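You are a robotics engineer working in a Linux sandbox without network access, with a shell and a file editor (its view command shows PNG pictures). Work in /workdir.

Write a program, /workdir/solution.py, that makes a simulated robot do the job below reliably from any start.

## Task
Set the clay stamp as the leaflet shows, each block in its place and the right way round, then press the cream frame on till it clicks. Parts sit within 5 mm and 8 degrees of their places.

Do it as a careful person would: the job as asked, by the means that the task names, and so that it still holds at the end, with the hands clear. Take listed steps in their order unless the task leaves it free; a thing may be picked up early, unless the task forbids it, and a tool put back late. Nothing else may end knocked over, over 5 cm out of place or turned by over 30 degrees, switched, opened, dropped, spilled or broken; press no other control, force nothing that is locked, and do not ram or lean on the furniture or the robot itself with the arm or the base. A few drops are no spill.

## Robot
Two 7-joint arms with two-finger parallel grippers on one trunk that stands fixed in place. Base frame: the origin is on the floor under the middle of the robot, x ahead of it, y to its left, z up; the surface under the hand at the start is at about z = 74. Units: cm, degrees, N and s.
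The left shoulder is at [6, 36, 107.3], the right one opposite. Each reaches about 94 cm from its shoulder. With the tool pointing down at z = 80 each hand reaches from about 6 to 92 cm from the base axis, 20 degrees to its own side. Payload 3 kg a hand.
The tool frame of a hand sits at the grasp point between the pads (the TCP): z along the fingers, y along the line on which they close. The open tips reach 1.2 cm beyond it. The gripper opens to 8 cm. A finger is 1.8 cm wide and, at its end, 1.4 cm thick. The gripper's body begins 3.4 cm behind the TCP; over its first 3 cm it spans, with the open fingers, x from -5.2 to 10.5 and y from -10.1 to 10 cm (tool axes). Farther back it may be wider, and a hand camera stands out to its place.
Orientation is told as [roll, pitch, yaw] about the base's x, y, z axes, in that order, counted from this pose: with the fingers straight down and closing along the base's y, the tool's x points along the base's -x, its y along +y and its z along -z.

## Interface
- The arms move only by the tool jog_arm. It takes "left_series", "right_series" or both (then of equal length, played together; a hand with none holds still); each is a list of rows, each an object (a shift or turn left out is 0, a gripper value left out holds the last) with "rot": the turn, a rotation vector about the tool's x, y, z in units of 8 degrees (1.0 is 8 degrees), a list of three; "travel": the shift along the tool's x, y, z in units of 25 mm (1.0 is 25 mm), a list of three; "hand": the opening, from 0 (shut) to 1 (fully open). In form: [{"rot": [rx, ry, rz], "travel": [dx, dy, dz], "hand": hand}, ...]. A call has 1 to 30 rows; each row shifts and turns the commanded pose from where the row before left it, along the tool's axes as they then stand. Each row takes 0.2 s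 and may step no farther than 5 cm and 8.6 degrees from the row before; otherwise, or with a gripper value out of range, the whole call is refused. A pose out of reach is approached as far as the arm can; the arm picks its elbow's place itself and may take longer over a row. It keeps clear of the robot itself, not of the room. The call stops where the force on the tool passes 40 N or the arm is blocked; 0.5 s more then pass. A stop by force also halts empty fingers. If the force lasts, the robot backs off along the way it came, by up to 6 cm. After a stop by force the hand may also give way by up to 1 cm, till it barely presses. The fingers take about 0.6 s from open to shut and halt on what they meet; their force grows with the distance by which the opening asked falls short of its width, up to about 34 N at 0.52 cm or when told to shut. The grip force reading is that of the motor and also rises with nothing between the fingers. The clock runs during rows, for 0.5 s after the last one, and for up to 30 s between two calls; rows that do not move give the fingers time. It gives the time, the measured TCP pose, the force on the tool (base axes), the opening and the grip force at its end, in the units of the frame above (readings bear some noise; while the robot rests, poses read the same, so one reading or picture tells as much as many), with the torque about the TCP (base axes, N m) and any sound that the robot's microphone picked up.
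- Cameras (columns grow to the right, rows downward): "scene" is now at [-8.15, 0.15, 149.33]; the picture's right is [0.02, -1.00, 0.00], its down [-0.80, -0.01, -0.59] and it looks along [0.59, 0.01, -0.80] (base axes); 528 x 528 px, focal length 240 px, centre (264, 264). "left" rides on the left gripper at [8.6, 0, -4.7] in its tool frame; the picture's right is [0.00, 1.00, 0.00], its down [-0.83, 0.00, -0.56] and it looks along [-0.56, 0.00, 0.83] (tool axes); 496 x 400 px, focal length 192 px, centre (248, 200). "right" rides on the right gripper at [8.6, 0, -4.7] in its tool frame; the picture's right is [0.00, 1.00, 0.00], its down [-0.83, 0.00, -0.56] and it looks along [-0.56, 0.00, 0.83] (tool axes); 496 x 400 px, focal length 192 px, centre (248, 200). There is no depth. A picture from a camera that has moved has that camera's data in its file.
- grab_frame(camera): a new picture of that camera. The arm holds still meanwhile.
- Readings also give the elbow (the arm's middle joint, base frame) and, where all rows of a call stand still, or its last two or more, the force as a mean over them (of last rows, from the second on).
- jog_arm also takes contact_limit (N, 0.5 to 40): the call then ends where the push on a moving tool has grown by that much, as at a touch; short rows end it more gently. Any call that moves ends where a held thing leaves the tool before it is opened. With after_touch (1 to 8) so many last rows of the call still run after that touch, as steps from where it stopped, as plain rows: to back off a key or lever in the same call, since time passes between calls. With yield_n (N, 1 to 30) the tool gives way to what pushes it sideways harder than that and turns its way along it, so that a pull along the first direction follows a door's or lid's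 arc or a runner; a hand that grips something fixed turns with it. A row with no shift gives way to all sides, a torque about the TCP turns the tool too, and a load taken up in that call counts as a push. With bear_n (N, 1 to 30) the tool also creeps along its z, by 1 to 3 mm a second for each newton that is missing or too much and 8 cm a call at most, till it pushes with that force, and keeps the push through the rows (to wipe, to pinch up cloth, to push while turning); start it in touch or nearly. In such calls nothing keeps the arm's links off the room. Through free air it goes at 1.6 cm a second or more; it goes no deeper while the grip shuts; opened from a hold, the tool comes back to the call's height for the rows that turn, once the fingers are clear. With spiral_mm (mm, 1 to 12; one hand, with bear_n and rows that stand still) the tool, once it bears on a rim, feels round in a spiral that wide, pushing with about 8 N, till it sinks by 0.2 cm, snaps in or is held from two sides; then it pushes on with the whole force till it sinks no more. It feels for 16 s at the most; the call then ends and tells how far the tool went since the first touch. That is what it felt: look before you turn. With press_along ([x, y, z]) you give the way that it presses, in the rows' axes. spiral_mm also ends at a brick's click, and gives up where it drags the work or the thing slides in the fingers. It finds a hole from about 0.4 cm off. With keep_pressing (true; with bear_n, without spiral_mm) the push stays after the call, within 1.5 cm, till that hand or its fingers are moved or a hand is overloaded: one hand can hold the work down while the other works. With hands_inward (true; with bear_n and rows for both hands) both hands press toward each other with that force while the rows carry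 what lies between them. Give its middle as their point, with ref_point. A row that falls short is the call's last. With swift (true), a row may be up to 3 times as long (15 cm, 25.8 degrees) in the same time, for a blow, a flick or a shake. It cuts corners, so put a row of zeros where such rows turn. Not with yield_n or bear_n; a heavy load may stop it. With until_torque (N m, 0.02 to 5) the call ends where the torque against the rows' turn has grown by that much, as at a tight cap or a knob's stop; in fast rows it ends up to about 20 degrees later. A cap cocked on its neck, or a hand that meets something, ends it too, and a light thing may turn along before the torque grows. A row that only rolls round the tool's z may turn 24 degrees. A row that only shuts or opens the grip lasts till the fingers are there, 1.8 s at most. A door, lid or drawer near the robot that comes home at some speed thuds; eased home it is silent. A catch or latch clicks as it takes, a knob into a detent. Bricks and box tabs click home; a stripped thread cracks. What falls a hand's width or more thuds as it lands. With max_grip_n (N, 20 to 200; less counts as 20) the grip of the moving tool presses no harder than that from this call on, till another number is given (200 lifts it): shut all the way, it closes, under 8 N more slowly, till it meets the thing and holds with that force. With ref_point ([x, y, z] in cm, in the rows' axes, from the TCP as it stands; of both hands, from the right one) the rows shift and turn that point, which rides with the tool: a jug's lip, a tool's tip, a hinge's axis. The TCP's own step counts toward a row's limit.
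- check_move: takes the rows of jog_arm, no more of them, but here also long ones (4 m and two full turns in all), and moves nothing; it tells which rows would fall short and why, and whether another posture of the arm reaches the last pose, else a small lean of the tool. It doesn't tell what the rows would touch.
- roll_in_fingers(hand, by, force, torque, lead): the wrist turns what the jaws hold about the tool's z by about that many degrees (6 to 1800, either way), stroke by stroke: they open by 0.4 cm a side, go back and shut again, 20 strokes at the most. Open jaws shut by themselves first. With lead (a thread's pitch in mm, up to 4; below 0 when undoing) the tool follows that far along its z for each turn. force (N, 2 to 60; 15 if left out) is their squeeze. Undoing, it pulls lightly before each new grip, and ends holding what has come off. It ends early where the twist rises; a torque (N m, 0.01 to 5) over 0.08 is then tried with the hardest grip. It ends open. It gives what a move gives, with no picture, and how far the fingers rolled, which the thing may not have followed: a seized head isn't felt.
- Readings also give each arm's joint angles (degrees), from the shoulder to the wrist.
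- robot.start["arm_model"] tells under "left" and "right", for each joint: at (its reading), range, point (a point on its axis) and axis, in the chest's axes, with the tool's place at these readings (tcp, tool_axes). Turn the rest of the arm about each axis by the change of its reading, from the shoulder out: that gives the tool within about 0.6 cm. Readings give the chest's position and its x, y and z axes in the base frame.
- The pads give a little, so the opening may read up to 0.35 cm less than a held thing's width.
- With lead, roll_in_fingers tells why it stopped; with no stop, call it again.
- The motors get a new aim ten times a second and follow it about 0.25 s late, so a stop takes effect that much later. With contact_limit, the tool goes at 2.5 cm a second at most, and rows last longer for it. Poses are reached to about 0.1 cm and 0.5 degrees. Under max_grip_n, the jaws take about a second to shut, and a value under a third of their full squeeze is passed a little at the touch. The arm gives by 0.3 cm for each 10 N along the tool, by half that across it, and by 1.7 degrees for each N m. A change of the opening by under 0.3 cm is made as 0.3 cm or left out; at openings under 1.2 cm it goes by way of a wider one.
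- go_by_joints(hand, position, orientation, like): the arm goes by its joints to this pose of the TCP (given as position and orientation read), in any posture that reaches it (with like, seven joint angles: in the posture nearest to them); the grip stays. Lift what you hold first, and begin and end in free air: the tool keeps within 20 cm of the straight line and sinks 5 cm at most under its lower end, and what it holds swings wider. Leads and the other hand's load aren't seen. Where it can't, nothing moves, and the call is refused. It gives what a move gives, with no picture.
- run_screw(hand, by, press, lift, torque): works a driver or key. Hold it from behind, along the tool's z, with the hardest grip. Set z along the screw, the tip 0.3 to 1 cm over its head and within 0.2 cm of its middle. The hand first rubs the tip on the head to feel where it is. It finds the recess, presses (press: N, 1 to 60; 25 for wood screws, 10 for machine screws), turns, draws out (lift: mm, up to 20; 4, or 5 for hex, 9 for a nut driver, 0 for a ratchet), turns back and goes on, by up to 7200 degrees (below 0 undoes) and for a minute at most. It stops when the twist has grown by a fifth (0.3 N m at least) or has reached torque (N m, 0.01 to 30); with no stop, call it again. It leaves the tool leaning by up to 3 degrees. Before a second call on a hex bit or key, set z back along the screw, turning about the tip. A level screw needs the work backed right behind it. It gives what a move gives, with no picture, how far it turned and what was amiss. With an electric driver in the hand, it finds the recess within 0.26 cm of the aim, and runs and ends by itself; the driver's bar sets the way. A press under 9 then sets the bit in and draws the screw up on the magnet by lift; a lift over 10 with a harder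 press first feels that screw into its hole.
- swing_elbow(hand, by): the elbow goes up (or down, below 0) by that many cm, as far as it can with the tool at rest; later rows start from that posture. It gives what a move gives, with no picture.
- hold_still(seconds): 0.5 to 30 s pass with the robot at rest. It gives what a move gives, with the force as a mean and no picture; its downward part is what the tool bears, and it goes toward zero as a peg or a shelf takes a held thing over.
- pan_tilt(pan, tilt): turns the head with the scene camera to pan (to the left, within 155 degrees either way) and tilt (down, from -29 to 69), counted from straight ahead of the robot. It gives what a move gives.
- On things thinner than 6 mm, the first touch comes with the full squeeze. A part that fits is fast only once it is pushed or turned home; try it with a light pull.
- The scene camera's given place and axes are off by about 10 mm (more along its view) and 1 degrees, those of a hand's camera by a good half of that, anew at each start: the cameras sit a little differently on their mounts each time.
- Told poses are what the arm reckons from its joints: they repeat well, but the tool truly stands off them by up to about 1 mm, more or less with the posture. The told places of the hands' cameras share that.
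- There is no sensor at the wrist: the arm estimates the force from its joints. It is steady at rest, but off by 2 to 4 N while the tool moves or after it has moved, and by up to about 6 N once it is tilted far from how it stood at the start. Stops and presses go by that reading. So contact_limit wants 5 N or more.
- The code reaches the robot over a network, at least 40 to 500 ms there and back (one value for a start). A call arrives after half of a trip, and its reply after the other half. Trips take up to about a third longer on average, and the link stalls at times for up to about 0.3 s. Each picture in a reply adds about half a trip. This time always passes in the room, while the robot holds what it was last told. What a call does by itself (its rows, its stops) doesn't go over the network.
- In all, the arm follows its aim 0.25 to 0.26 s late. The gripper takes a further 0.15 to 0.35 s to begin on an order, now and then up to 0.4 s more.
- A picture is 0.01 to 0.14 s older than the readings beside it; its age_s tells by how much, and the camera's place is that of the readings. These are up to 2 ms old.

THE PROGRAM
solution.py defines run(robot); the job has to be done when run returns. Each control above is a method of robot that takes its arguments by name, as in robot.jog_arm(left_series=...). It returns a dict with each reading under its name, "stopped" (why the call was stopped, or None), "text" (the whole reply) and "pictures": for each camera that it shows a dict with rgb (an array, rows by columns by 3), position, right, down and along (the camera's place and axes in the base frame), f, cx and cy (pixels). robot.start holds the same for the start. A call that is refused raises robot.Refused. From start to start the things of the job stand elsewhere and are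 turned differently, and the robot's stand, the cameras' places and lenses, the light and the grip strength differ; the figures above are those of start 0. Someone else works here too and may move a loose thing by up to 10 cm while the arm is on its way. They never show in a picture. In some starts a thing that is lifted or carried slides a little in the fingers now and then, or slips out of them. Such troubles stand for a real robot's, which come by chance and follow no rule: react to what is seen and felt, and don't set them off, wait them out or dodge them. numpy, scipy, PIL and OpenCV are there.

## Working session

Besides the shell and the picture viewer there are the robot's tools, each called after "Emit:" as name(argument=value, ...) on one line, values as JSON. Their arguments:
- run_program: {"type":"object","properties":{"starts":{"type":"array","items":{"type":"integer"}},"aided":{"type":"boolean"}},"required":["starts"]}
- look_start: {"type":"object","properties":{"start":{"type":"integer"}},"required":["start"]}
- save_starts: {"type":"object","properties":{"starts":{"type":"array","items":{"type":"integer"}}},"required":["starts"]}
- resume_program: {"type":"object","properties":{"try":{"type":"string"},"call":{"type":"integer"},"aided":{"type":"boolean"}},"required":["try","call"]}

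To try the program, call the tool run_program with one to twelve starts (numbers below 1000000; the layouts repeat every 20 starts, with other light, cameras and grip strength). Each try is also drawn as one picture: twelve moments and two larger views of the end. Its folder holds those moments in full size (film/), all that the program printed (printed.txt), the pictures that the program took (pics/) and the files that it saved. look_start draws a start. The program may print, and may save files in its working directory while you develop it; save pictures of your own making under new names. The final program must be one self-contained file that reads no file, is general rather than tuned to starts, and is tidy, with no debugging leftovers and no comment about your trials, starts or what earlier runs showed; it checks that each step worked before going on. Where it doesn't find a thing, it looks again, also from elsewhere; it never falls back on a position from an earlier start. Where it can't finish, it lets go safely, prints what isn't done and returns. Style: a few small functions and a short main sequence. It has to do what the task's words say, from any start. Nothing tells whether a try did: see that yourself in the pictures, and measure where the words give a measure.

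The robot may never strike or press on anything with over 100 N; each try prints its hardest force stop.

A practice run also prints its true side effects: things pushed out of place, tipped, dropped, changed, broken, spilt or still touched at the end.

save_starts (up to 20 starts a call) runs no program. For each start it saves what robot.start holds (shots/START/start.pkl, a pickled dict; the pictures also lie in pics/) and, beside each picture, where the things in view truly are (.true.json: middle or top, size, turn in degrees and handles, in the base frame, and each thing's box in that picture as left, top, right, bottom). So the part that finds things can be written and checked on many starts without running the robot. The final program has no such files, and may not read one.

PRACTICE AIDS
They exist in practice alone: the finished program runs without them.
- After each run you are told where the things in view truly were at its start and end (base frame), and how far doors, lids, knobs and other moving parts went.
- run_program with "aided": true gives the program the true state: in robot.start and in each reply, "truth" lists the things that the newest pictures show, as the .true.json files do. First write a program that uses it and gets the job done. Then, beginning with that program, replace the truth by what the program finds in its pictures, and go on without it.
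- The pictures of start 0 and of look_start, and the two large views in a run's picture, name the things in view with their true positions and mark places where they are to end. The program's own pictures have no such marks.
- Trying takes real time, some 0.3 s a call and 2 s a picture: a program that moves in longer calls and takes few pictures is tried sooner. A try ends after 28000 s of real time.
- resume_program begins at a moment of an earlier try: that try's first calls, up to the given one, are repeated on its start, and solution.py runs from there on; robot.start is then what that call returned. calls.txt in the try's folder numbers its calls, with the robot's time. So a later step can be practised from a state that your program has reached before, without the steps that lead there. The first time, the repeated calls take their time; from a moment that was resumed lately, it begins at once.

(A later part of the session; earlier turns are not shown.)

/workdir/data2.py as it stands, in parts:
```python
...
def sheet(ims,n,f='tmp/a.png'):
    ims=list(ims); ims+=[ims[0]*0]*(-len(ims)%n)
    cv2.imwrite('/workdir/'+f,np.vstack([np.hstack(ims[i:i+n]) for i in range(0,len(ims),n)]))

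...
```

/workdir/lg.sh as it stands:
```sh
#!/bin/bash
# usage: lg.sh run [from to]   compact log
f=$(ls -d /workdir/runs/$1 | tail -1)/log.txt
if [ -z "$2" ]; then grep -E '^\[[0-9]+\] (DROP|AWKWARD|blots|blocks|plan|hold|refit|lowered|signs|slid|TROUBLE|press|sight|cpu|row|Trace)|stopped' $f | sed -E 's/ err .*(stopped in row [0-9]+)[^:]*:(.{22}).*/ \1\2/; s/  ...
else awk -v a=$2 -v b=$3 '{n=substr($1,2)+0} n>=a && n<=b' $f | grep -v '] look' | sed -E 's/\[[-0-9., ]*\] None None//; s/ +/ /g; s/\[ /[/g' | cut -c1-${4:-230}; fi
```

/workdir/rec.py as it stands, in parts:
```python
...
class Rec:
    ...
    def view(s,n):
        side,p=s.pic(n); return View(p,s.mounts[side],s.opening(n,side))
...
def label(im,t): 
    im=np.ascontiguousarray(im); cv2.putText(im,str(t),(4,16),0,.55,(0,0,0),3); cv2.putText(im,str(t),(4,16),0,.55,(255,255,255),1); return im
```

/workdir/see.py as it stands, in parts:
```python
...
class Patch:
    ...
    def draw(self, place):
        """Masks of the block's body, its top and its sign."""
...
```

```bash
cd /workdir && ./lg.sh 028_start150 125 225 170; cat y1.py; ls runs 2>/dev/null | tail -3; ls
```

```text
[125] move right [51.74 21.75 76.3 0. 0. 135.06] err [0.03 0.01 0.02 -0.2 -0.2 -0.24] F [-0.2, 0.2, 0.8] 3.61 
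[126] fingers 2.34 29.80 
[127] move right [51.74 21.75 82.5 0. 0. 135.06] err [0.04 0.02 0.06 -0.3 -0.2 -0.24] F [-0.6, 1.6, 0.2] 2.34 
[128] move right [62.97 -13.66 82.45 0. 0. 101.01] err [0.02 -0.03 -0.09 -0.2 0.2 0.11] F [-0.9, -0.2, -0.6] 2.34 
[129] hold O [-0.02 -0. 0.03 0. 0.34 -0. ] 1
[129] refit bed [0.3 0.01 0. 0. 0. 0.69] 0.66
[130] move right [69.84 -12.01 82.42 0. -0.34 101.7 ] err [0.04 -0.02 -0.03 0. 0.04 0.2 ] F [-1.8, 1.3, 0.8] 2.34 
[131] move right [69.84 -12.01 77.62 0. -0.34 101.7 ] err [0.06 -0.12 -1.92 0. 0.14 0.3 ] F [-0.3, 1.7, 0.3] 2.34 [14.8, 45.1, 6.4, 94.2, -6.5, 41.0, -77.2] stopped in ro
[131] lowered 0 [-0.08 -0.12 1.92 -0. 0.14 -0.3 ]
[133] move right [69.96 -11.97 82.41 -0.02 -0.32 101.46] err [0.05 0.11 0.08 -0.12 0.02 0.06] F [0.1, 2.1, -2.9] 2.34 
[134] move right [62.98 -13.43 82.42 0. -0.34 101.7 ] err [0.11 0.11 -0.01 -0. 0.04 -0.2 ] F [0.1, 0.9, -0.9] 2.34 
[135] hold O [0.01 0. -0.28 0. -0.23 -0. ] 1
[135] refit bed [-0.06 -0. 0. 0. 0. -0.54] 0.71
[136] move right [69.77 -11.93 82.7 0. -0.11 101.16] err [0.01 0.06 -0.02 0.1 -0.19 -0.34] F [-0.8, 0.3, -0.6] 2.34 
[137] move right [69.77 -11.93 77.9 0. -0.11 101.16] err [-0.01 0.02 -1.65 -0. -0.19 -0.34] F [-0.1, 1.3, 0.2] 2.34 [14.2, 44.9, 7.2, 94.7, -7.4, 40.8, -76.5] stopped in 
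[137] lowered 0 [0.16 0.02 1.65 0. -0.19 0.34]
[139] move right [69.73 -11.88 82.67 -0.06 -0.36 101.51] err [0.1 0.02 0.05 -0.06 0.06 0.11] F [0.5, 0.7, 0.3] 2.34 
[140] move right [62.93 -13.43 82.7 0. -0.11 101.16] err [-0.03 0.02 0.01 -0.3 0.21 0.26] F [-0.3, 1.6, -0.8] 2.34 
[141] hold O [-0. 0. -0.01 -0. 0.02 -0. ] 1
[141] refit bed [0.13 -0.02 0. 0. 0. -0.19] 0.67
[142] move right [69.81 -12.09 82.7 -0. -0.14 100.98] err [0.15 -0.03 0.03 0.1 0.14 0.08] F [-0.1, 2.5, -0.1] 2.34 
[143] move right [69.81 -12.09 77.9 -0. -0.14 100.98] err [0.17 -0.1 -1.63 0.1 0.14 0.08] F [0.2, 1.6, 0.2] 2.34 [13.6, 45.0, 7.7, 94.5, -8.4, 40.9, -75.6] stopped in row
[143] lowered 0 [-0.33 -0.11 1.63 -0.1 0.14 -0.08]
[145] move right [69.94 -12.18 82.69 -0.17 -0.06 100.96] err [-0.01 0.1 0.05 -0.07 0.06 0.06] F [0.1, 0.6, -0.8] 2.34 
[145] TROUBLE the O did not go in
[147] move right [49.86 20.14 82.75 0. -0.14 135.06] err [0.14 0.05 0.02 -0.1 0.24 0.36] F [0.4, 1.5, -0.3] 2.34 
[148] move right [49.86 20.14 76.6 0. -0.14 135.06] err [0.05 -0.01 -0.1 0. 0.04 0.36] F [-0.2, 0.9, 0.0] 2.34 
[149] fingers 3.34 0.00 
[150] move right [49.86 20.14 82.8 0. -0.14 135.06] err [0.09 0.02 -0.1 -0. 0.14 -0.14] F [0.5, 2.2, -0.8] 3.34 
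[151] move right [40. -42. 100. 0. 0. 0.] err [0.04 -0.02 -0.1 -0.3 0.1 0. ] F [-0.3, 0.8, -1.5] 7.98 
[152] move left [40.54 12.89 101.1 0. 11.24 0. ] err [0.12 -0.11 0.17 0.42 -0.14 -0.1 ] F [2.0, 0.5, -0.9] 7.98 
[154] move left [49.94 23.56 104.74 0. 24.43 0. ] err [0.04 -0.13 0.2 0.48 -0.43 -0.18] F [1.4, -0.1, -0.8] 7.98 
[156] move left [66.29 19.29 102.38 -0. 9.35 -0. ] err [0.1 0.06 0.06 0.25 -0.25 -0.3 ] F [1.0, -1.0, -2.0] 7.98 
[158] move left [57.57 13.56 96.91 -0. -9.51 -0. ] err [0.18 -0.08 0.05 0.47 -0.09 -0.2 ] F [1.7, -0.1, -2.3] 7.98 
[160] move left [40. 42. 100. 0. 0. 0.] err [0.19 -0.09 0.27 0.5 -0.1 -0.1 ] F [1.6, -1.4, -0.5] 7.98 
[161] move right [40.34 -13.33 102.15 0. 10.96 0. ] err [0.08 0.02 -0.13 0.16 0.14 0.2 ] F [2.0, 1.4, 1.0] 7.98 
[163] move right [51.51 -20.23 102.34 0. 23.6 0. ] err [0.06 -0.1 -0.11 -0.18 0.1 0.18] F [-0.7, 1.4, -0.7] 7.98 
[165] move right [65.8 -21.19 100.92 -0. 8.21 -0. ] err [0.03 -0.05 -0.14 -0.01 0.19 0.1 ] F [0.1, 0.6, 0.0] 7.98 
[167] move right [57.62 -10.79 96.36 -0. -9.68 -0. ] err [0.02 -0.06 -0.14 -0.05 -0.22 0.3 ] F [0.9, 0.2, 0.7] 7.98 
[168] leaflet [95.11 0.49 74. 0. 0. -80.84] 1.00
[168] frame [80.36 -5.69 75.15 -0.65 -0.31 84.42]
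[169] move right [63.79 -7.35 84. 0. 0. -169.02] err [-0.01 0.03 -0.1 0. -0.2 0.08] F [-0.3, 0.5, 0.4] 7.98 
[170] refit bed [-0.85 0.01 0. 0. 0. 0.17] 0.71
[170] row star 0.45 0.44 0.70 False
[170] row A 0.82 0.40 0.70 False
[170] row E 0.62 0.50 0.70 False
[170] row R 0.68 0.21 0.70 False
[170] row C 0.74 0.58 0.70 False
[170] row star 0.77 0.76 0.70 False
[171] move right [64.84 -7.13 84. 0. 0. 10.69] err [-0.03 -0.13 0.09 -0.2 -0.2 0.19] F [0.1, 0.8, -0.8] 7.98 
[172] refit bed [-0.1 0.05 0. 0. 0. 0.49] 0.77
[172] bed [68.74 -6.5 74. 0. 0. 101.18]
[173] move right [63.83 -7.47 84. 0. 0. -168.82] err [-0.01 -0. -0.14 -0.4 -0.2 -0.22] F [0.4, 1.4, -0.3] 7.98 
[174] refit bed [-0.07 -0. 0. 0. 0. 0.03] 0.69
[174] row star 0.49 0.48 0.15 False
[174] row A 0.87 0.40 0.05 True
[174] row E 0.67 0.48 0.00 True
[174] row R 0.68 0.54 0.00 True
[174] row C 0.74 0.58 0.00 True
[174] row star 0.77 0.77 0.00 True
[174] locate 0.27@[68. -5. 74.] 0.15@[70. -12. 74.]
[174] locate 0.27@[68. -5. 74.] 0.15@[70. -12. 74.]
[174] locate 0.27@[68. -5. 74.] 0.15@[70. -12. 74.]
[174] locate 3.67@[50. 20. 74.] 0.15@[70. -12. 74.]
[174] locate 3.67@[50. 20. 74.] 0.15@[70. -12. 74.]
[174] locate 3.59@[82. -22. 74.] 0.15@[70. -12. 74.]
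[174] locate 3.59@[82. -22. 74.] 0.15@[70. -12. 74.]
[174] locate 4.19@[60. 2. 74.] 0.15@[70. -12. 74.]
[174] locate 4.19@[60. 2. 74.] 0.15@[70. -12. 74.]
[174] locate 3.54@[60. -21. 74.] 0.15@[70. -12. 74.]
[174] locate 3.54@[60. -21. 74.] 0.15@[70. -12. 74.]
[174] blocks star [67.55 -5.21 74. 0. ] O [50.02 20.11 74. 135.13] V [81.84 -21.95 74. -137.22] I [60.02 2.11 74. 74.27] T [60. -20.5 74. -82.19]
[175] move right [59.55 -5.21 86. 0. 0. 180. ] err [-0.01 0.05 0.01 0.1 0.4 0.3 ] F [1.2, 1.0, -1.3] 7.98 
[176] blots star 1.00@[69.6 -3.1] 1.00@[69.7 -3. ]
[177] move right [61.63 -3.09 86. 0. 0. 180. ] err [0.09 0.06 -0.05 0.1 -0.4 0.2 ] F [-0.3, 0.8, -1.3] 7.98 
[178] blots star 0.71@[67.5 -4.1] 0.63@[66.7 -3.5]
[178] plan rough star left [0. 0. 5.95 0. 0. 180. ] [2.69 0.79] [66. 32. 74. 0. 0. 101.21]
[179] move right [40. -42. 100. -0. 0. 0.] err [-0.09 -0.06 -0.27 0.1 -0.3 -0.2 ] F [1.1, 1.1, -0.4] 7.98 
[180] move left [67.45 -4.08 86.15 0. 0. -78.79] err [-0.03 -0.06 0.03 0.2 -0.3 -0.09] F [0.8, -0.3, -2.0] 6.57 
[181] move left [67.45 -4.08 84.15 0. 0. -78.79] err [-0.1 -0.04 -0.03 -0.1 -0.3 -0.19] F [0.8, -0.6, -1.4] 6.57 
[182] move left [67.45 -4.08 79.95 0. 0. -78.79] err [-0.11 0.02 0.05 -0.1 -0.3 -0.19] F [0.8, -0.6, 0.4] 6.57 
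[183] fingers 0.00 21.30 
[184] fingers 6.57 0.20 
[185] move left [67.45 -4.08 86.15 0. 0. -78.79] err [-0.07 -0.04 -0.03 -0.2 -0.3 -0.19] F [1.7, -0.6, -1.7] 6.57 
[185] TROUBLE the fingers missed the star
[187] move left [41.84 13.03 100.99 0. 12.12 0. ] err [0.05 0.23 0.12 0.24 -0.22 -0.2 ] F [2.6, -2.2, -1.0] 7.96 
[189] move left [51.14 21.66 103.94 0. 25.84 0. ] err [-0.07 0.25 0.17 0.09 0.26 -0.18] F [0.4, -1.3, -2.2] 7.96 
[191] move left [67.73 18.46 102.92 -0. 11.71 -0. ] err [-0.01 0.22 0.12 0.32 0.19 -0.1 ] F [1.1, -0.2, -1.1] 7.96 
[193] move left [59.87 10.06 99.45 -0. -8.08 -0. ] err [0.06 0.22 0.07 -0.03 -0.22 -0.2 ] F [1.5, -0.7, -1.2] 7.96 
[195] move left [40. 42. 100. 0. 0. 0.] err [-0.11 0.16 0.11 0.1 0.2 -0.1 ] F [0.7, -1.6, -1.5] 7.96 
[196] move left [40. 42. 100. 0. 0. 0.] err [-0.01 0.17 0.15 0.1 0.2 -0.1 ] F [0.2, -1.4, -1.5] 7.96 
[197] straighten [-9.8, -31.2, -0.3, 160.5, 0.0, 50.4, -9.9] [-0.02 -0.01 0. 0.1 -0.3 -0.1 ]
[198] move right [43.83 -10.6 102.89 0. 13.56 0. ] err [0.01 0.02 -0.09 0.22 -0.26 -0.1 ] F [0.6, 1.3, -1.6] 7.98 
[200] move right [40. -42. 100. -0. 0. -0.] err [-0.09 -0.17 -0.26 -0. -0.2 -0.2 ] F [2.0, 0.4, -0.8] 7.98 
[201] move right [51.29 -21.92 101.93 0. 26.21 0. ] err [0.06 0.03 -0.15 0.5 -0.11 0. ] F [1.3, -0.3, -0.9] 7.98 
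[203] move right [40. -42. 100. -0. 0. -0.] err [-0.08 -0.05 -0.25 0.1 0. -0. ] F [0.9, 0.8, -1.6] 7.98 
[204] move right [67.69 -19.06 102.16 0. 9.77 0. ] err [-0.04 -0.03 -0.21 0.42 0.23 -0.1 ] F [-0.2, -1.1, -0.3] 7.98 
[206] move right [40. -42. 100. -0. 0. -0.] err [-0.25 -0.05 -0.2 0.2 -0.2 -0.3 ] F [1.0, -0.4, -1.0] 7.98 
[207] move right [40. -42. 100. -0. 0. -0.] err [-0.17 -0.04 -0.19 0.1 -0.2 -0.3 ] F [1.4, -0.3, -1.6] 7.98 
[208] straighten [0.3, -31.4, -10.7, 160.1, -7.5, 51.2, -4.3] [0.01 -0.01 0. 0.3 0.2 -0.1 ]
[209] move right [59.72 -10.16 98.93 -0. -9.54 0. ] err [-0.01 0.1 -0.23 -0.08 0.14 0.1 ] F [1.5, 0.7, 0.0] 7.98 
[210] leaflet [95.07 0.47 74. 0. 0. -80.93] 1.00
[210] frame [80.29 -5.71 75.21 -0.66 -0.06 84.21]
[211] move right [63.85 -7.54 84. 0. 0. -168.79] err [0.15 -0.05 -0.31 0.1 -0.1 -0.19] F [1.0, 0.1, -0.7] 7.98 
[212] refit bed [0.04 0.04 0. 0. 0. -0.11] 0.73
[212] row star 0.49 0.48 0.05 False
[212] row A 0.86 0.41 0.00 True
[212] row E 0.64 0.47 -0.05 True
[212] row R 0.68 0.54 0.00 True
[212] row C 0.74 0.58 -0.05 True
[212] row star 0.77 0.77 -0.05 True
[212] locate 0.26@[67. -5. 74.] 0.15@[70. -11. 74.]
[212] locate 0.26@[67. -5. 74.] 0.15@[70. -11. 74.]
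[212] locate 0.26@[67. -5. 74.] 0.15@[70. -11. 74.]
[212] locate 3.63@[50. 20. 74.] 0.15@[70. -11. 74.]
[212] locate 3.63@[50. 20. 74.] 0.15@[70. -11. 74.]
[212] locate 3.70@[82. -22. 74.] 0.15@[70. -11. 74.]
[212] locate 3.70@[82. -22. 74.] 0.15@[70. -11. 74.]
[212] locate 4.22@[60. 2. 74.] 0.15@[70. -11. 74.]
[212] locate 4.22@[60. 2. 74.] 0.15@[70. -11. 74.]
[212] locate 3.74@[60. -21. 74.] 0.15@[70. -11. 74.]
[212] locate 3.74@[60. -21. 74.] 0.15@[70. -11. 74.]
[212] blocks star [67.2 -5.08 74. 0. ] O [50.02 20.03 74. 135.63] V [81.79 -22.01 74. -137.92] I [60.03 2.11 74. 73.77] T [59.94 -20.51 74. -81.88]
[213] move right [59.2 -5.08 86. 0. 0. 180. ] err [-0. 0.08 -0.04 0.1 0.5 0.2 ] F [1.6, 0.1, 0.3] 7.98 
[214] blots star 0.98@[69.8 -2.3] 0.97@[69.8 -2.2]
[215] move right [61.81 -2.29 86. 0. 0. 180. ] err [0.06 0.06 0.08 -0.3 -0.4 0.1 ] F [-0.3, 0.5, 0.9] 7.98 
[216] blots star 0.70@[66.9 -3.5]
[216] plan rough star left [0. 0. 5.95 0. 0. 0. ] [3.29 1.18] [70. 28. 74. 0. 0. -78.9]
[217] move right [40. -42. 100. 0. 0. 0.] err [0.09 0.02 -0.09 -0.3 -0.5 0.3 ] F [-0.3, -0.1, 0.5] 7.98 
[218] move left [66.92 -3.53 86.15 0. 0. -78.9 ] err [0.1 -0.07 0.12 0.2 0.2 0. ] F [1.2, -2.0, -2.2] 6.57 
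[219] move left [66.92 -3.53 84.15 0. 0. -78.9 ] err [-0.03 -0.19 0.15 0.2 0.2 0. ] F [1.3, -1.3, -1.4] 6.57 
[220] move left [66.92 -3.53 79.95 0. 0. -78.9 ] err [0.05 -0.24 0.21 0.2 0.2 0. ] F [1.2, -1.6, -0.7] 6.57 
[221] fingers 0.00 23.30 
[222] fingers 6.61 0.10 
[223] move left [66.92 -3.53 86.15 0. 0. -78.9 ] err [0.04 -0.15 0.23 0.2 0.2 0. ] F [1.2, -1.5, -2.5] 6.61 
[223] TROUBLE the fingers missed the star
[225] move left [43.55 10.9 99.5 0. 11.15 0. ] err [-0.07 0.24 0.01 0.22 -0.15 -0.1 ] F [2.2, -1.5, -1.8] 8.00 
from rec import *
import sys
r=Rec(sys.argv[1]); ims=[]
for n in map(int,sys.argv[2:]):
    ims.append(label(draw(r.view(n),[],k=1),n))
sheet(ims,3)
028_start156
028_start157
028_start158
act.py
ba.py
build.py
cal.pkl
cal0.pkl
cal2.pkl
cal3.py
data.py
data2.py
devdrop.py
devtail.py
devviews.py
dims.py
ed.py
f1.py
f2.py
f3.py
f4.py
f5.py
f6.py
f7.py
f8.py
g1.py
job.py
lg.sh
lg2.sh
lib0.py
lib1.py
m2.py
meas.py
mkviews.py
pics
rec.py
runs
see.py
shots
solution.py
start0
stats.py
t1.py
t10.py
t11.py
t12.py
t13.py
t2.py
t3.py
t4.py
t5.py
t6.py
t7.py
t8.py
t9.py
tmp
u1.py
u2.py
u3.py
u4.py
u5.py
u6.py
v1.py
v10.py
v11.py
v12.py
v2.py
v3.py
v4.py
v5.py
v6.py
v7.py
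v8.py
v9.py
vis.py
w1.py
w2.py
w3.py
w4.py
w5.py
w6.py
w7.py
w8.py
w9.py
x1.py
x10.py
x11.py
x12.py
x2.py
x3.py
x4.py
x5.py
x6.py
x7.py
x8.py
x9.py
y1.py
y2.py
z1.py
z10.py
z11.py
z12.py
z13.py
z14.py
z2.py
z3.py
z4.py
z5.py
z6.py
z7.py
z8.py
z9.py
```

```bash
cd /workdir && ./lg.sh 028_start150 100 125 170; python y1.py 028_start150 129 132 170 174 176 178
```

```text
[100] move left [69.49 20.09 82.5 0. 0. 163.65] err [0.06 -0.19 0.11 -0.1 -0.1 0.15] F [1.1, -0.2, -1.6] 2.34 
[101] move left [61.38 -4.81 82.45 0. 0. -79.2 ] err [0.1 0.13 -0.07 0.5 -0.1 0.3 ] F [2.1, 0.6, -1.3] 2.34 
[102] hold A [0.02 -0. -0.37 -0. -0.33 -0. ] 1
[102] refit bed [-0.29 0.04 0. 0. 0. -0.08] 0.71
[103] move left [68.77 -6.44 82.82 0. -0.33 -79.28] err [0.2 0.04 -0.04 -0. 0.03 -0.08] F [0.4, -0.3, -1.1] 2.34 
[104] move left [68.77 -6.44 78.02 0. -0.33 -79.28] err [0.17 -0.02 -0.03 0.1 0.03 -0.08] F [-1.6, 0.2, 1.0] 2.34 
[104] lowered 0 [0.17 0.02 0.03 0.1 -0.03 0.08]
[105] move left [68.59 -5.5 78.02 0. -0.33 -79.28] err [-0.21 -0.01 -0.06 -0. 0.03 -0.08] F [0.3, -2.3, -1.1] 2.34 [29.1, 59.2, 6.6, 70.0, -6.9, 51.0, -42.4] stopped in r
[105] slid 5 [0.19 0.01 0.21 0. -0.03 0.08]
[106] fingers 3.34 0.10 
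[107] move left [68.62 -5.71 84.28 -0. -0.3 -79.2 ] err [0.01 0.03 0.1 -0. 0. -0. ] F [0.7, -0.3, -0.9] 3.34 
[107] plan star left [0.38 0. 2.5 0. -15. 180. ] direct
[108] move left [77.75 10.9 82.7 -0. -15. -52.15] err [0.05 -0.02 -0. -0.19 -0.3 -0.34] F [0.5, -1.2, -1.8] 3.65 
[109] sight star 0.57@[78.1 10.1 74. ] up 1.0 123 0.22@[77.7 10.9 74.9] up 0.0 -57
[109] plan star left [0.38 0. 2.5 0. -15. 180. ] direct
[110] move left [77.9 10.38 80.7 0. -15. -56.85] err [0.05 -0.01 -0.03 0.11 0.1 0.05] F [1.3, -1.1, -2.1] 3.65 
[111] move left [77.9 10.38 76.5 0. -15. -56.85] err [0.01 0.01 0.03 0.01 0.1 0.05] F [1.2, -0.7, -1.1] 3.65 
[112] fingers 2.34 30.00 
[113] move left [77.9 10.38 82.7 0. -15. -56.85] err [0.05 0.01 0.01 0.11 0.1 0.05] F [1.1, -0.4, -2.1] 2.41 
[114] move left [61.39 -5.09 82.65 0. -15. -79.28] err [0.16 -0.05 -0.03 0.36 0.3 0.21] F [3.0, -0.4, -1.0] 2.34 
[115] hold star [-0.11 0. -0.43 0. -0.11 0. ] 1
[115] refit bed [-0.02 0.07 0. 0. 0. 0.29] 0.61
[116] move left [70.12 -13.78 83.08 0. -15.11 -78.99] err [0.13 0.18 -0.1 -0.05 -0.09 0.2 ] F [-0.5, 0.1, -2.2] 2.34 
[117] move left [70.12 -13.78 78.28 0. -15.11 -78.99] err [0.1 0.05 -0.04 0.15 0.01 0.2 ] F [-1.3, -1.6, 1.0] 2.34 
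[117] lowered 0 [0.1 -0.04 0.01 0.1 -0.01 -0.24]
[118] move left [70.31 -14.71 78.28 0. -15.11 -78.99] err [0.28 0.04 -0.14 0.03 -0.09 0.11] F [-0.2, 0.7, -2.6] 2.34 [29.2, 69.6, 13.1, 54.5, -1.9, 45.8, -45.2] stopped i
[118] slid 0 [-0.09 -0.04 0.21 -0. 0.09 -0.11]
[119] fingers 3.34 0.00 
[120] move left [70.29 -14.4 84.54 0. -15.2 -79.1 ] err [0.01 0.1 -0.01 -0.1 -0.1 0. ] F [1.2, -0.1, -2.7] 3.34 
[120] plan O right [0.2 0. 2.3 0. 0. 0. ] direct
[121] move left [40. 42. 100. 0. 0. 0.] err [0.18 -0.01 0.27 0.4 -0.3 -0.2 ] F [1.8, -1.9, -2.7] 7.98 
[122] move right [51.77 21.79 82.5 0. 0. 135.82] err [0.12 -0.02 0.01 0.1 0.2 0.02] F [-0.5, 0.7, 0.7] 3.61 
[123] sight O 0.88@[51.9 21.6 74. ] up 1.0 135
[123] plan O right [0.2 0. 2.3 0. 0. 0. ] direct
[124] move right [51.74 21.75 80.5 0. 0. 135.06] err [0.04 0.06 -0.02 -0.2 -0.2 -0.14] F [0.4, 1.4, 0.5] 3.61 
[125] move right [51.74 21.75 76.3 0. 0. 135.06] err [0.03 0.01 0.02 -0.2 -0.2 -0.24] F [-0.2, 0.2, 0.8] 3.61 
```

View /workdir/tmp/a.png

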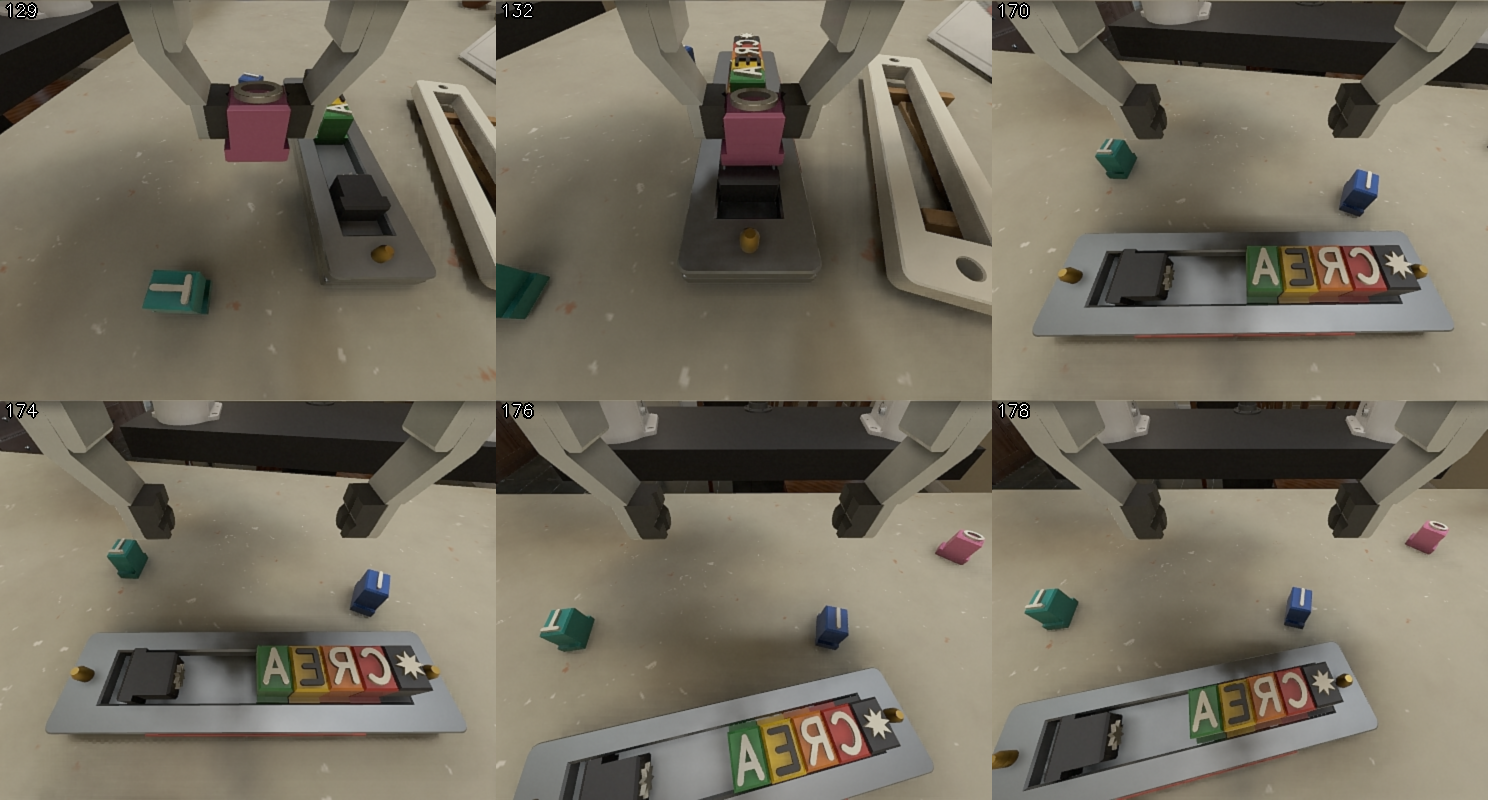

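```bash
cd /workdir && python - <<'E'
from rec import *
r=Rec('028_start150')
ims=[label(draw(r.view(n),[],k=2),n) for n in (109,115,102,129)]
sheet(ims,2)
E
./lg.sh 028_start150 279 292 170 | grep -v locate; ./lg.sh 028_start150 609 630 170 | grep -v locate
```

```text
[279] refit bed [0.42 0.18 0. 0. 0. -0.22] 0.72
[279] row star 0.50 0.49 -0.05 False
[279] row A 0.85 0.41 0.05 True
[279] row E 0.65 0.43 -0.05 True
[279] row R 0.69 0.53 0.00 True
[279] row C 0.74 0.58 -0.05 True
[279] row star 0.77 0.77 -0.05 True
[279] blocks star [69.55 -11.68 74. 0. ] O [49.99 20.07 74. 135.47] V [81.81 -21.92 74. -138.76] I [60.06 2.13 74. 76.05] T [59.95 -20.52 74. -81.82]
[280] move right [40. -42. 100. 0. 0. -0.] err [-0.13 -0.05 -0.11 0. -0.1 -0.1 ] F [-0.1, 1.0, -0.8] 7.98 
[281] move right [40. -42. 100. 0. 0. -0.] err [-0.14 -0.04 -0.12 0. 0. -0.4 ] F [-0.4, 0.7, -1.1] 7.98 
[282] straighten [0.3, -31.5, -10.9, 160.3, -7.3, 51.0, -4.5] [0. -0.02 -0.02 -0. -0.1 -0.1 ]
[283] move right [63.9 -6.03 86. 0. 0. 135. ] err [-0.02 0.02 0.09 -0.6 0. -0.2 ] F [0.0, -0.1, 0.1] 7.98 
[284] blots star 0.68@[69.7 -12.9]
[285] move right [64.02 -7.26 86. 0. 0. 135. ] err [0.03 0.02 0.04 0.3 0. 0.1 ] F [0.6, 0.1, -0.6] 7.98 
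[286] blots star 0.63@[69.7 -12.3]
[286] plan rough star left [0. 0. 3.88 -0. -25. 90. ] [-6.28 -0.05] [66. 40. 74. 0. 0. -34.05]
[287] move right [40. -42. 100. 0. 0. -0.] err [-0.06 -0.03 -0.15 -0.1 0. -0. ] F [1.6, 0.5, -0.5] 7.98 
[288] move left [69.73 -12.32 84.08 0. -25. 10.95] err [0.17 0.04 -0.12 -0.1 0.2 -0.22] F [0.2, -0.8, -1.8] 6.59 
[289] move left [69.73 -12.32 82.08 0. -25. 10.95] err [0.14 -0.03 -0.11 0.04 -0. -0.13] F [0.3, -2.5, -2.0] 6.59 
[290] move left [69.73 -12.32 77.88 0. -25. 10.95] err [-0.13 -0.11 -0.71 0.5 -0.1 -0.22] F [1.2, -1.7, -1.2] 6.59 [34.1, 62.2, 7.9, 68.1, -41.7, 39.4, 78.2] stopped in r
[291] fingers 6.59 0.20 
[292] move left [69.73 -12.32 84.08 0. -25. 10.95] err [0.08 0.07 0.08 -0.35 -0.1 0.32] F [1.2, -1.7, -3.2] 6.59 
[292] TROUBLE the fingers missed the star
[609] refit bed [0.02 0.05 0. 0. 0. 0.03] 0.71
[609] row star 0.49 0.48 0.10 False
[609] row A 0.85 0.41 0.05 True
[609] row E 0.65 0.45 -0.05 True
[609] row R 0.68 0.54 0.00 True
[609] row C 0.74 0.59 -0.05 True
[609] row star 0.77 0.76 -0.05 True
[609] blocks star [69.41 -11.05 74. 0. ] O [50. 20.11 74. 135.89] V [81.79 -21.98 74. -137.28] I [59.92 2.17 74. 74.62] T [59.97 -20.51 74. -81.6 ]
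[610] move right [40. -42. 100. 0. 0. -0.] err [0.17 0. -0.08 -0.2 0. 0.3 ] F [1.3, 1.3, -1.0] 8.00 
[611] move right [40. -42. 100. 0. 0. -0.] err [0.15 -0.01 -0.08 -0.1 -0.1 0.2 ] F [1.4, 1.0, -0.3] 8.00 
[612] straighten [0.2, -31.5, -10.7, 160.3, -7.3, 50.7, -4.2] [-0.05 -0.02 0.04 0.1 -0.2 0.2 ]
[613] move right [63.76 -5.4 86. 0. 0. 135. ] err [-0.18 0.04 0.01 -0.2 0. -0.1 ] F [0.0, 0.6, -2.0] 8.00 
[614] blots star 0.68@[69.7 -12.5] 0.68@[69.7 -12.5]
[615] move right [63.99 -6.8 86. 0. 0. 135. ] err [-0.01 -0. -0.01 0. 0. -0. ] F [0.3, 1.3, -0.7] 8.00 
[616] blots star 0.67@[69.7 -12.9]
[616] plan rough star right [0. 0. 3.6 0. 0. 0. ] [-6.84 0.08] [70. -40. 74. 0. 0. 10.93]
[617] move right [69.68 -12.87 83.8 0. 0. 100.93] err [0.05 0.05 0.03 -0.1 -0.3 0.13] F [0.3, 0.0, -0.4] 6.59 
[618] move right [69.68 -12.87 81.8 0. 0. 100.93] err [0.03 -0. 0.03 -0. -0.2 -0.07] F [0.1, 0.5, 0.0] 6.59 
[619] move right [69.68 -12.87 77.6 0. 0. 100.93] err [0.1 -0.03 0.02 -0.1 -0.2 -0.07] F [0.4, 1.4, -0.1] 6.59 
[620] fingers 2.91 29.50 
[621] move right [69.68 -12.87 83.8 0. 0. 100.93] err [0.1 -0. 0.09 -0.1 -0.2 -0.07] F [-0.5, 0.8, -1.1] 2.91 
[622] move right [70. -40. 81.5 0. 0. 10.93] err [-0.09 0.02 0.02 -0.2 0.2 -0.17] F [-0.1, 0.4, -0.7] 2.91 
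[623] move right [70. -40. 75.35 0. 0. 10.93] err [-0.16 -0.09 -1.04 -0.2 0.1 -0.27] F [0.3, 1.3, -0.5] 2.91 [14.7, 45.5, -19.0, 102.8, 23.6, 35.9, -29.6] stopped in row 
[624] fingers 3.90 0.00 
[625] move right [70.17 -40.06 82.59 0.2 0.1 11.2 ] err [0.15 0.09 0.07 0. 0.1 0. ] F [0.5, 1.4, -0.3] 3.90 
[625] plan star right [0.2 0. 2.3 0. 0. 0. ] direct
[626] move right [70.36 -40.02 82.5 0. 0. 11.2 ] err [0.1 0.06 0.08 -0.2 0.1 -0. ] F [-0.1, 1.3, 0.4] 3.59 
[627] sight star 0.78@[69.2 -40. 74.9] up 0.0 10 0.39@[70.1 -39.9 74. ] up 1.0 10
[627] AWKWARD no hand can take the star
[628] move right [65.12 -34.09 86. 0. 0. 135. ] err [0. -0.06 0.01 -0.1 0.2 0.2 ] F [0.4, 0.4, -2.1] 7.98 
[629] blots star 0.67@[70.6 -39.7] 0.66@[70.6 -39.7]
[630] move right [64.98 -34.06 86. 0. 0. 135. ] err [0.05 0.06 -0.07 -0.1 0.2 0.3 ] F [0.9, 1.0, -1.5] 7.98 
```

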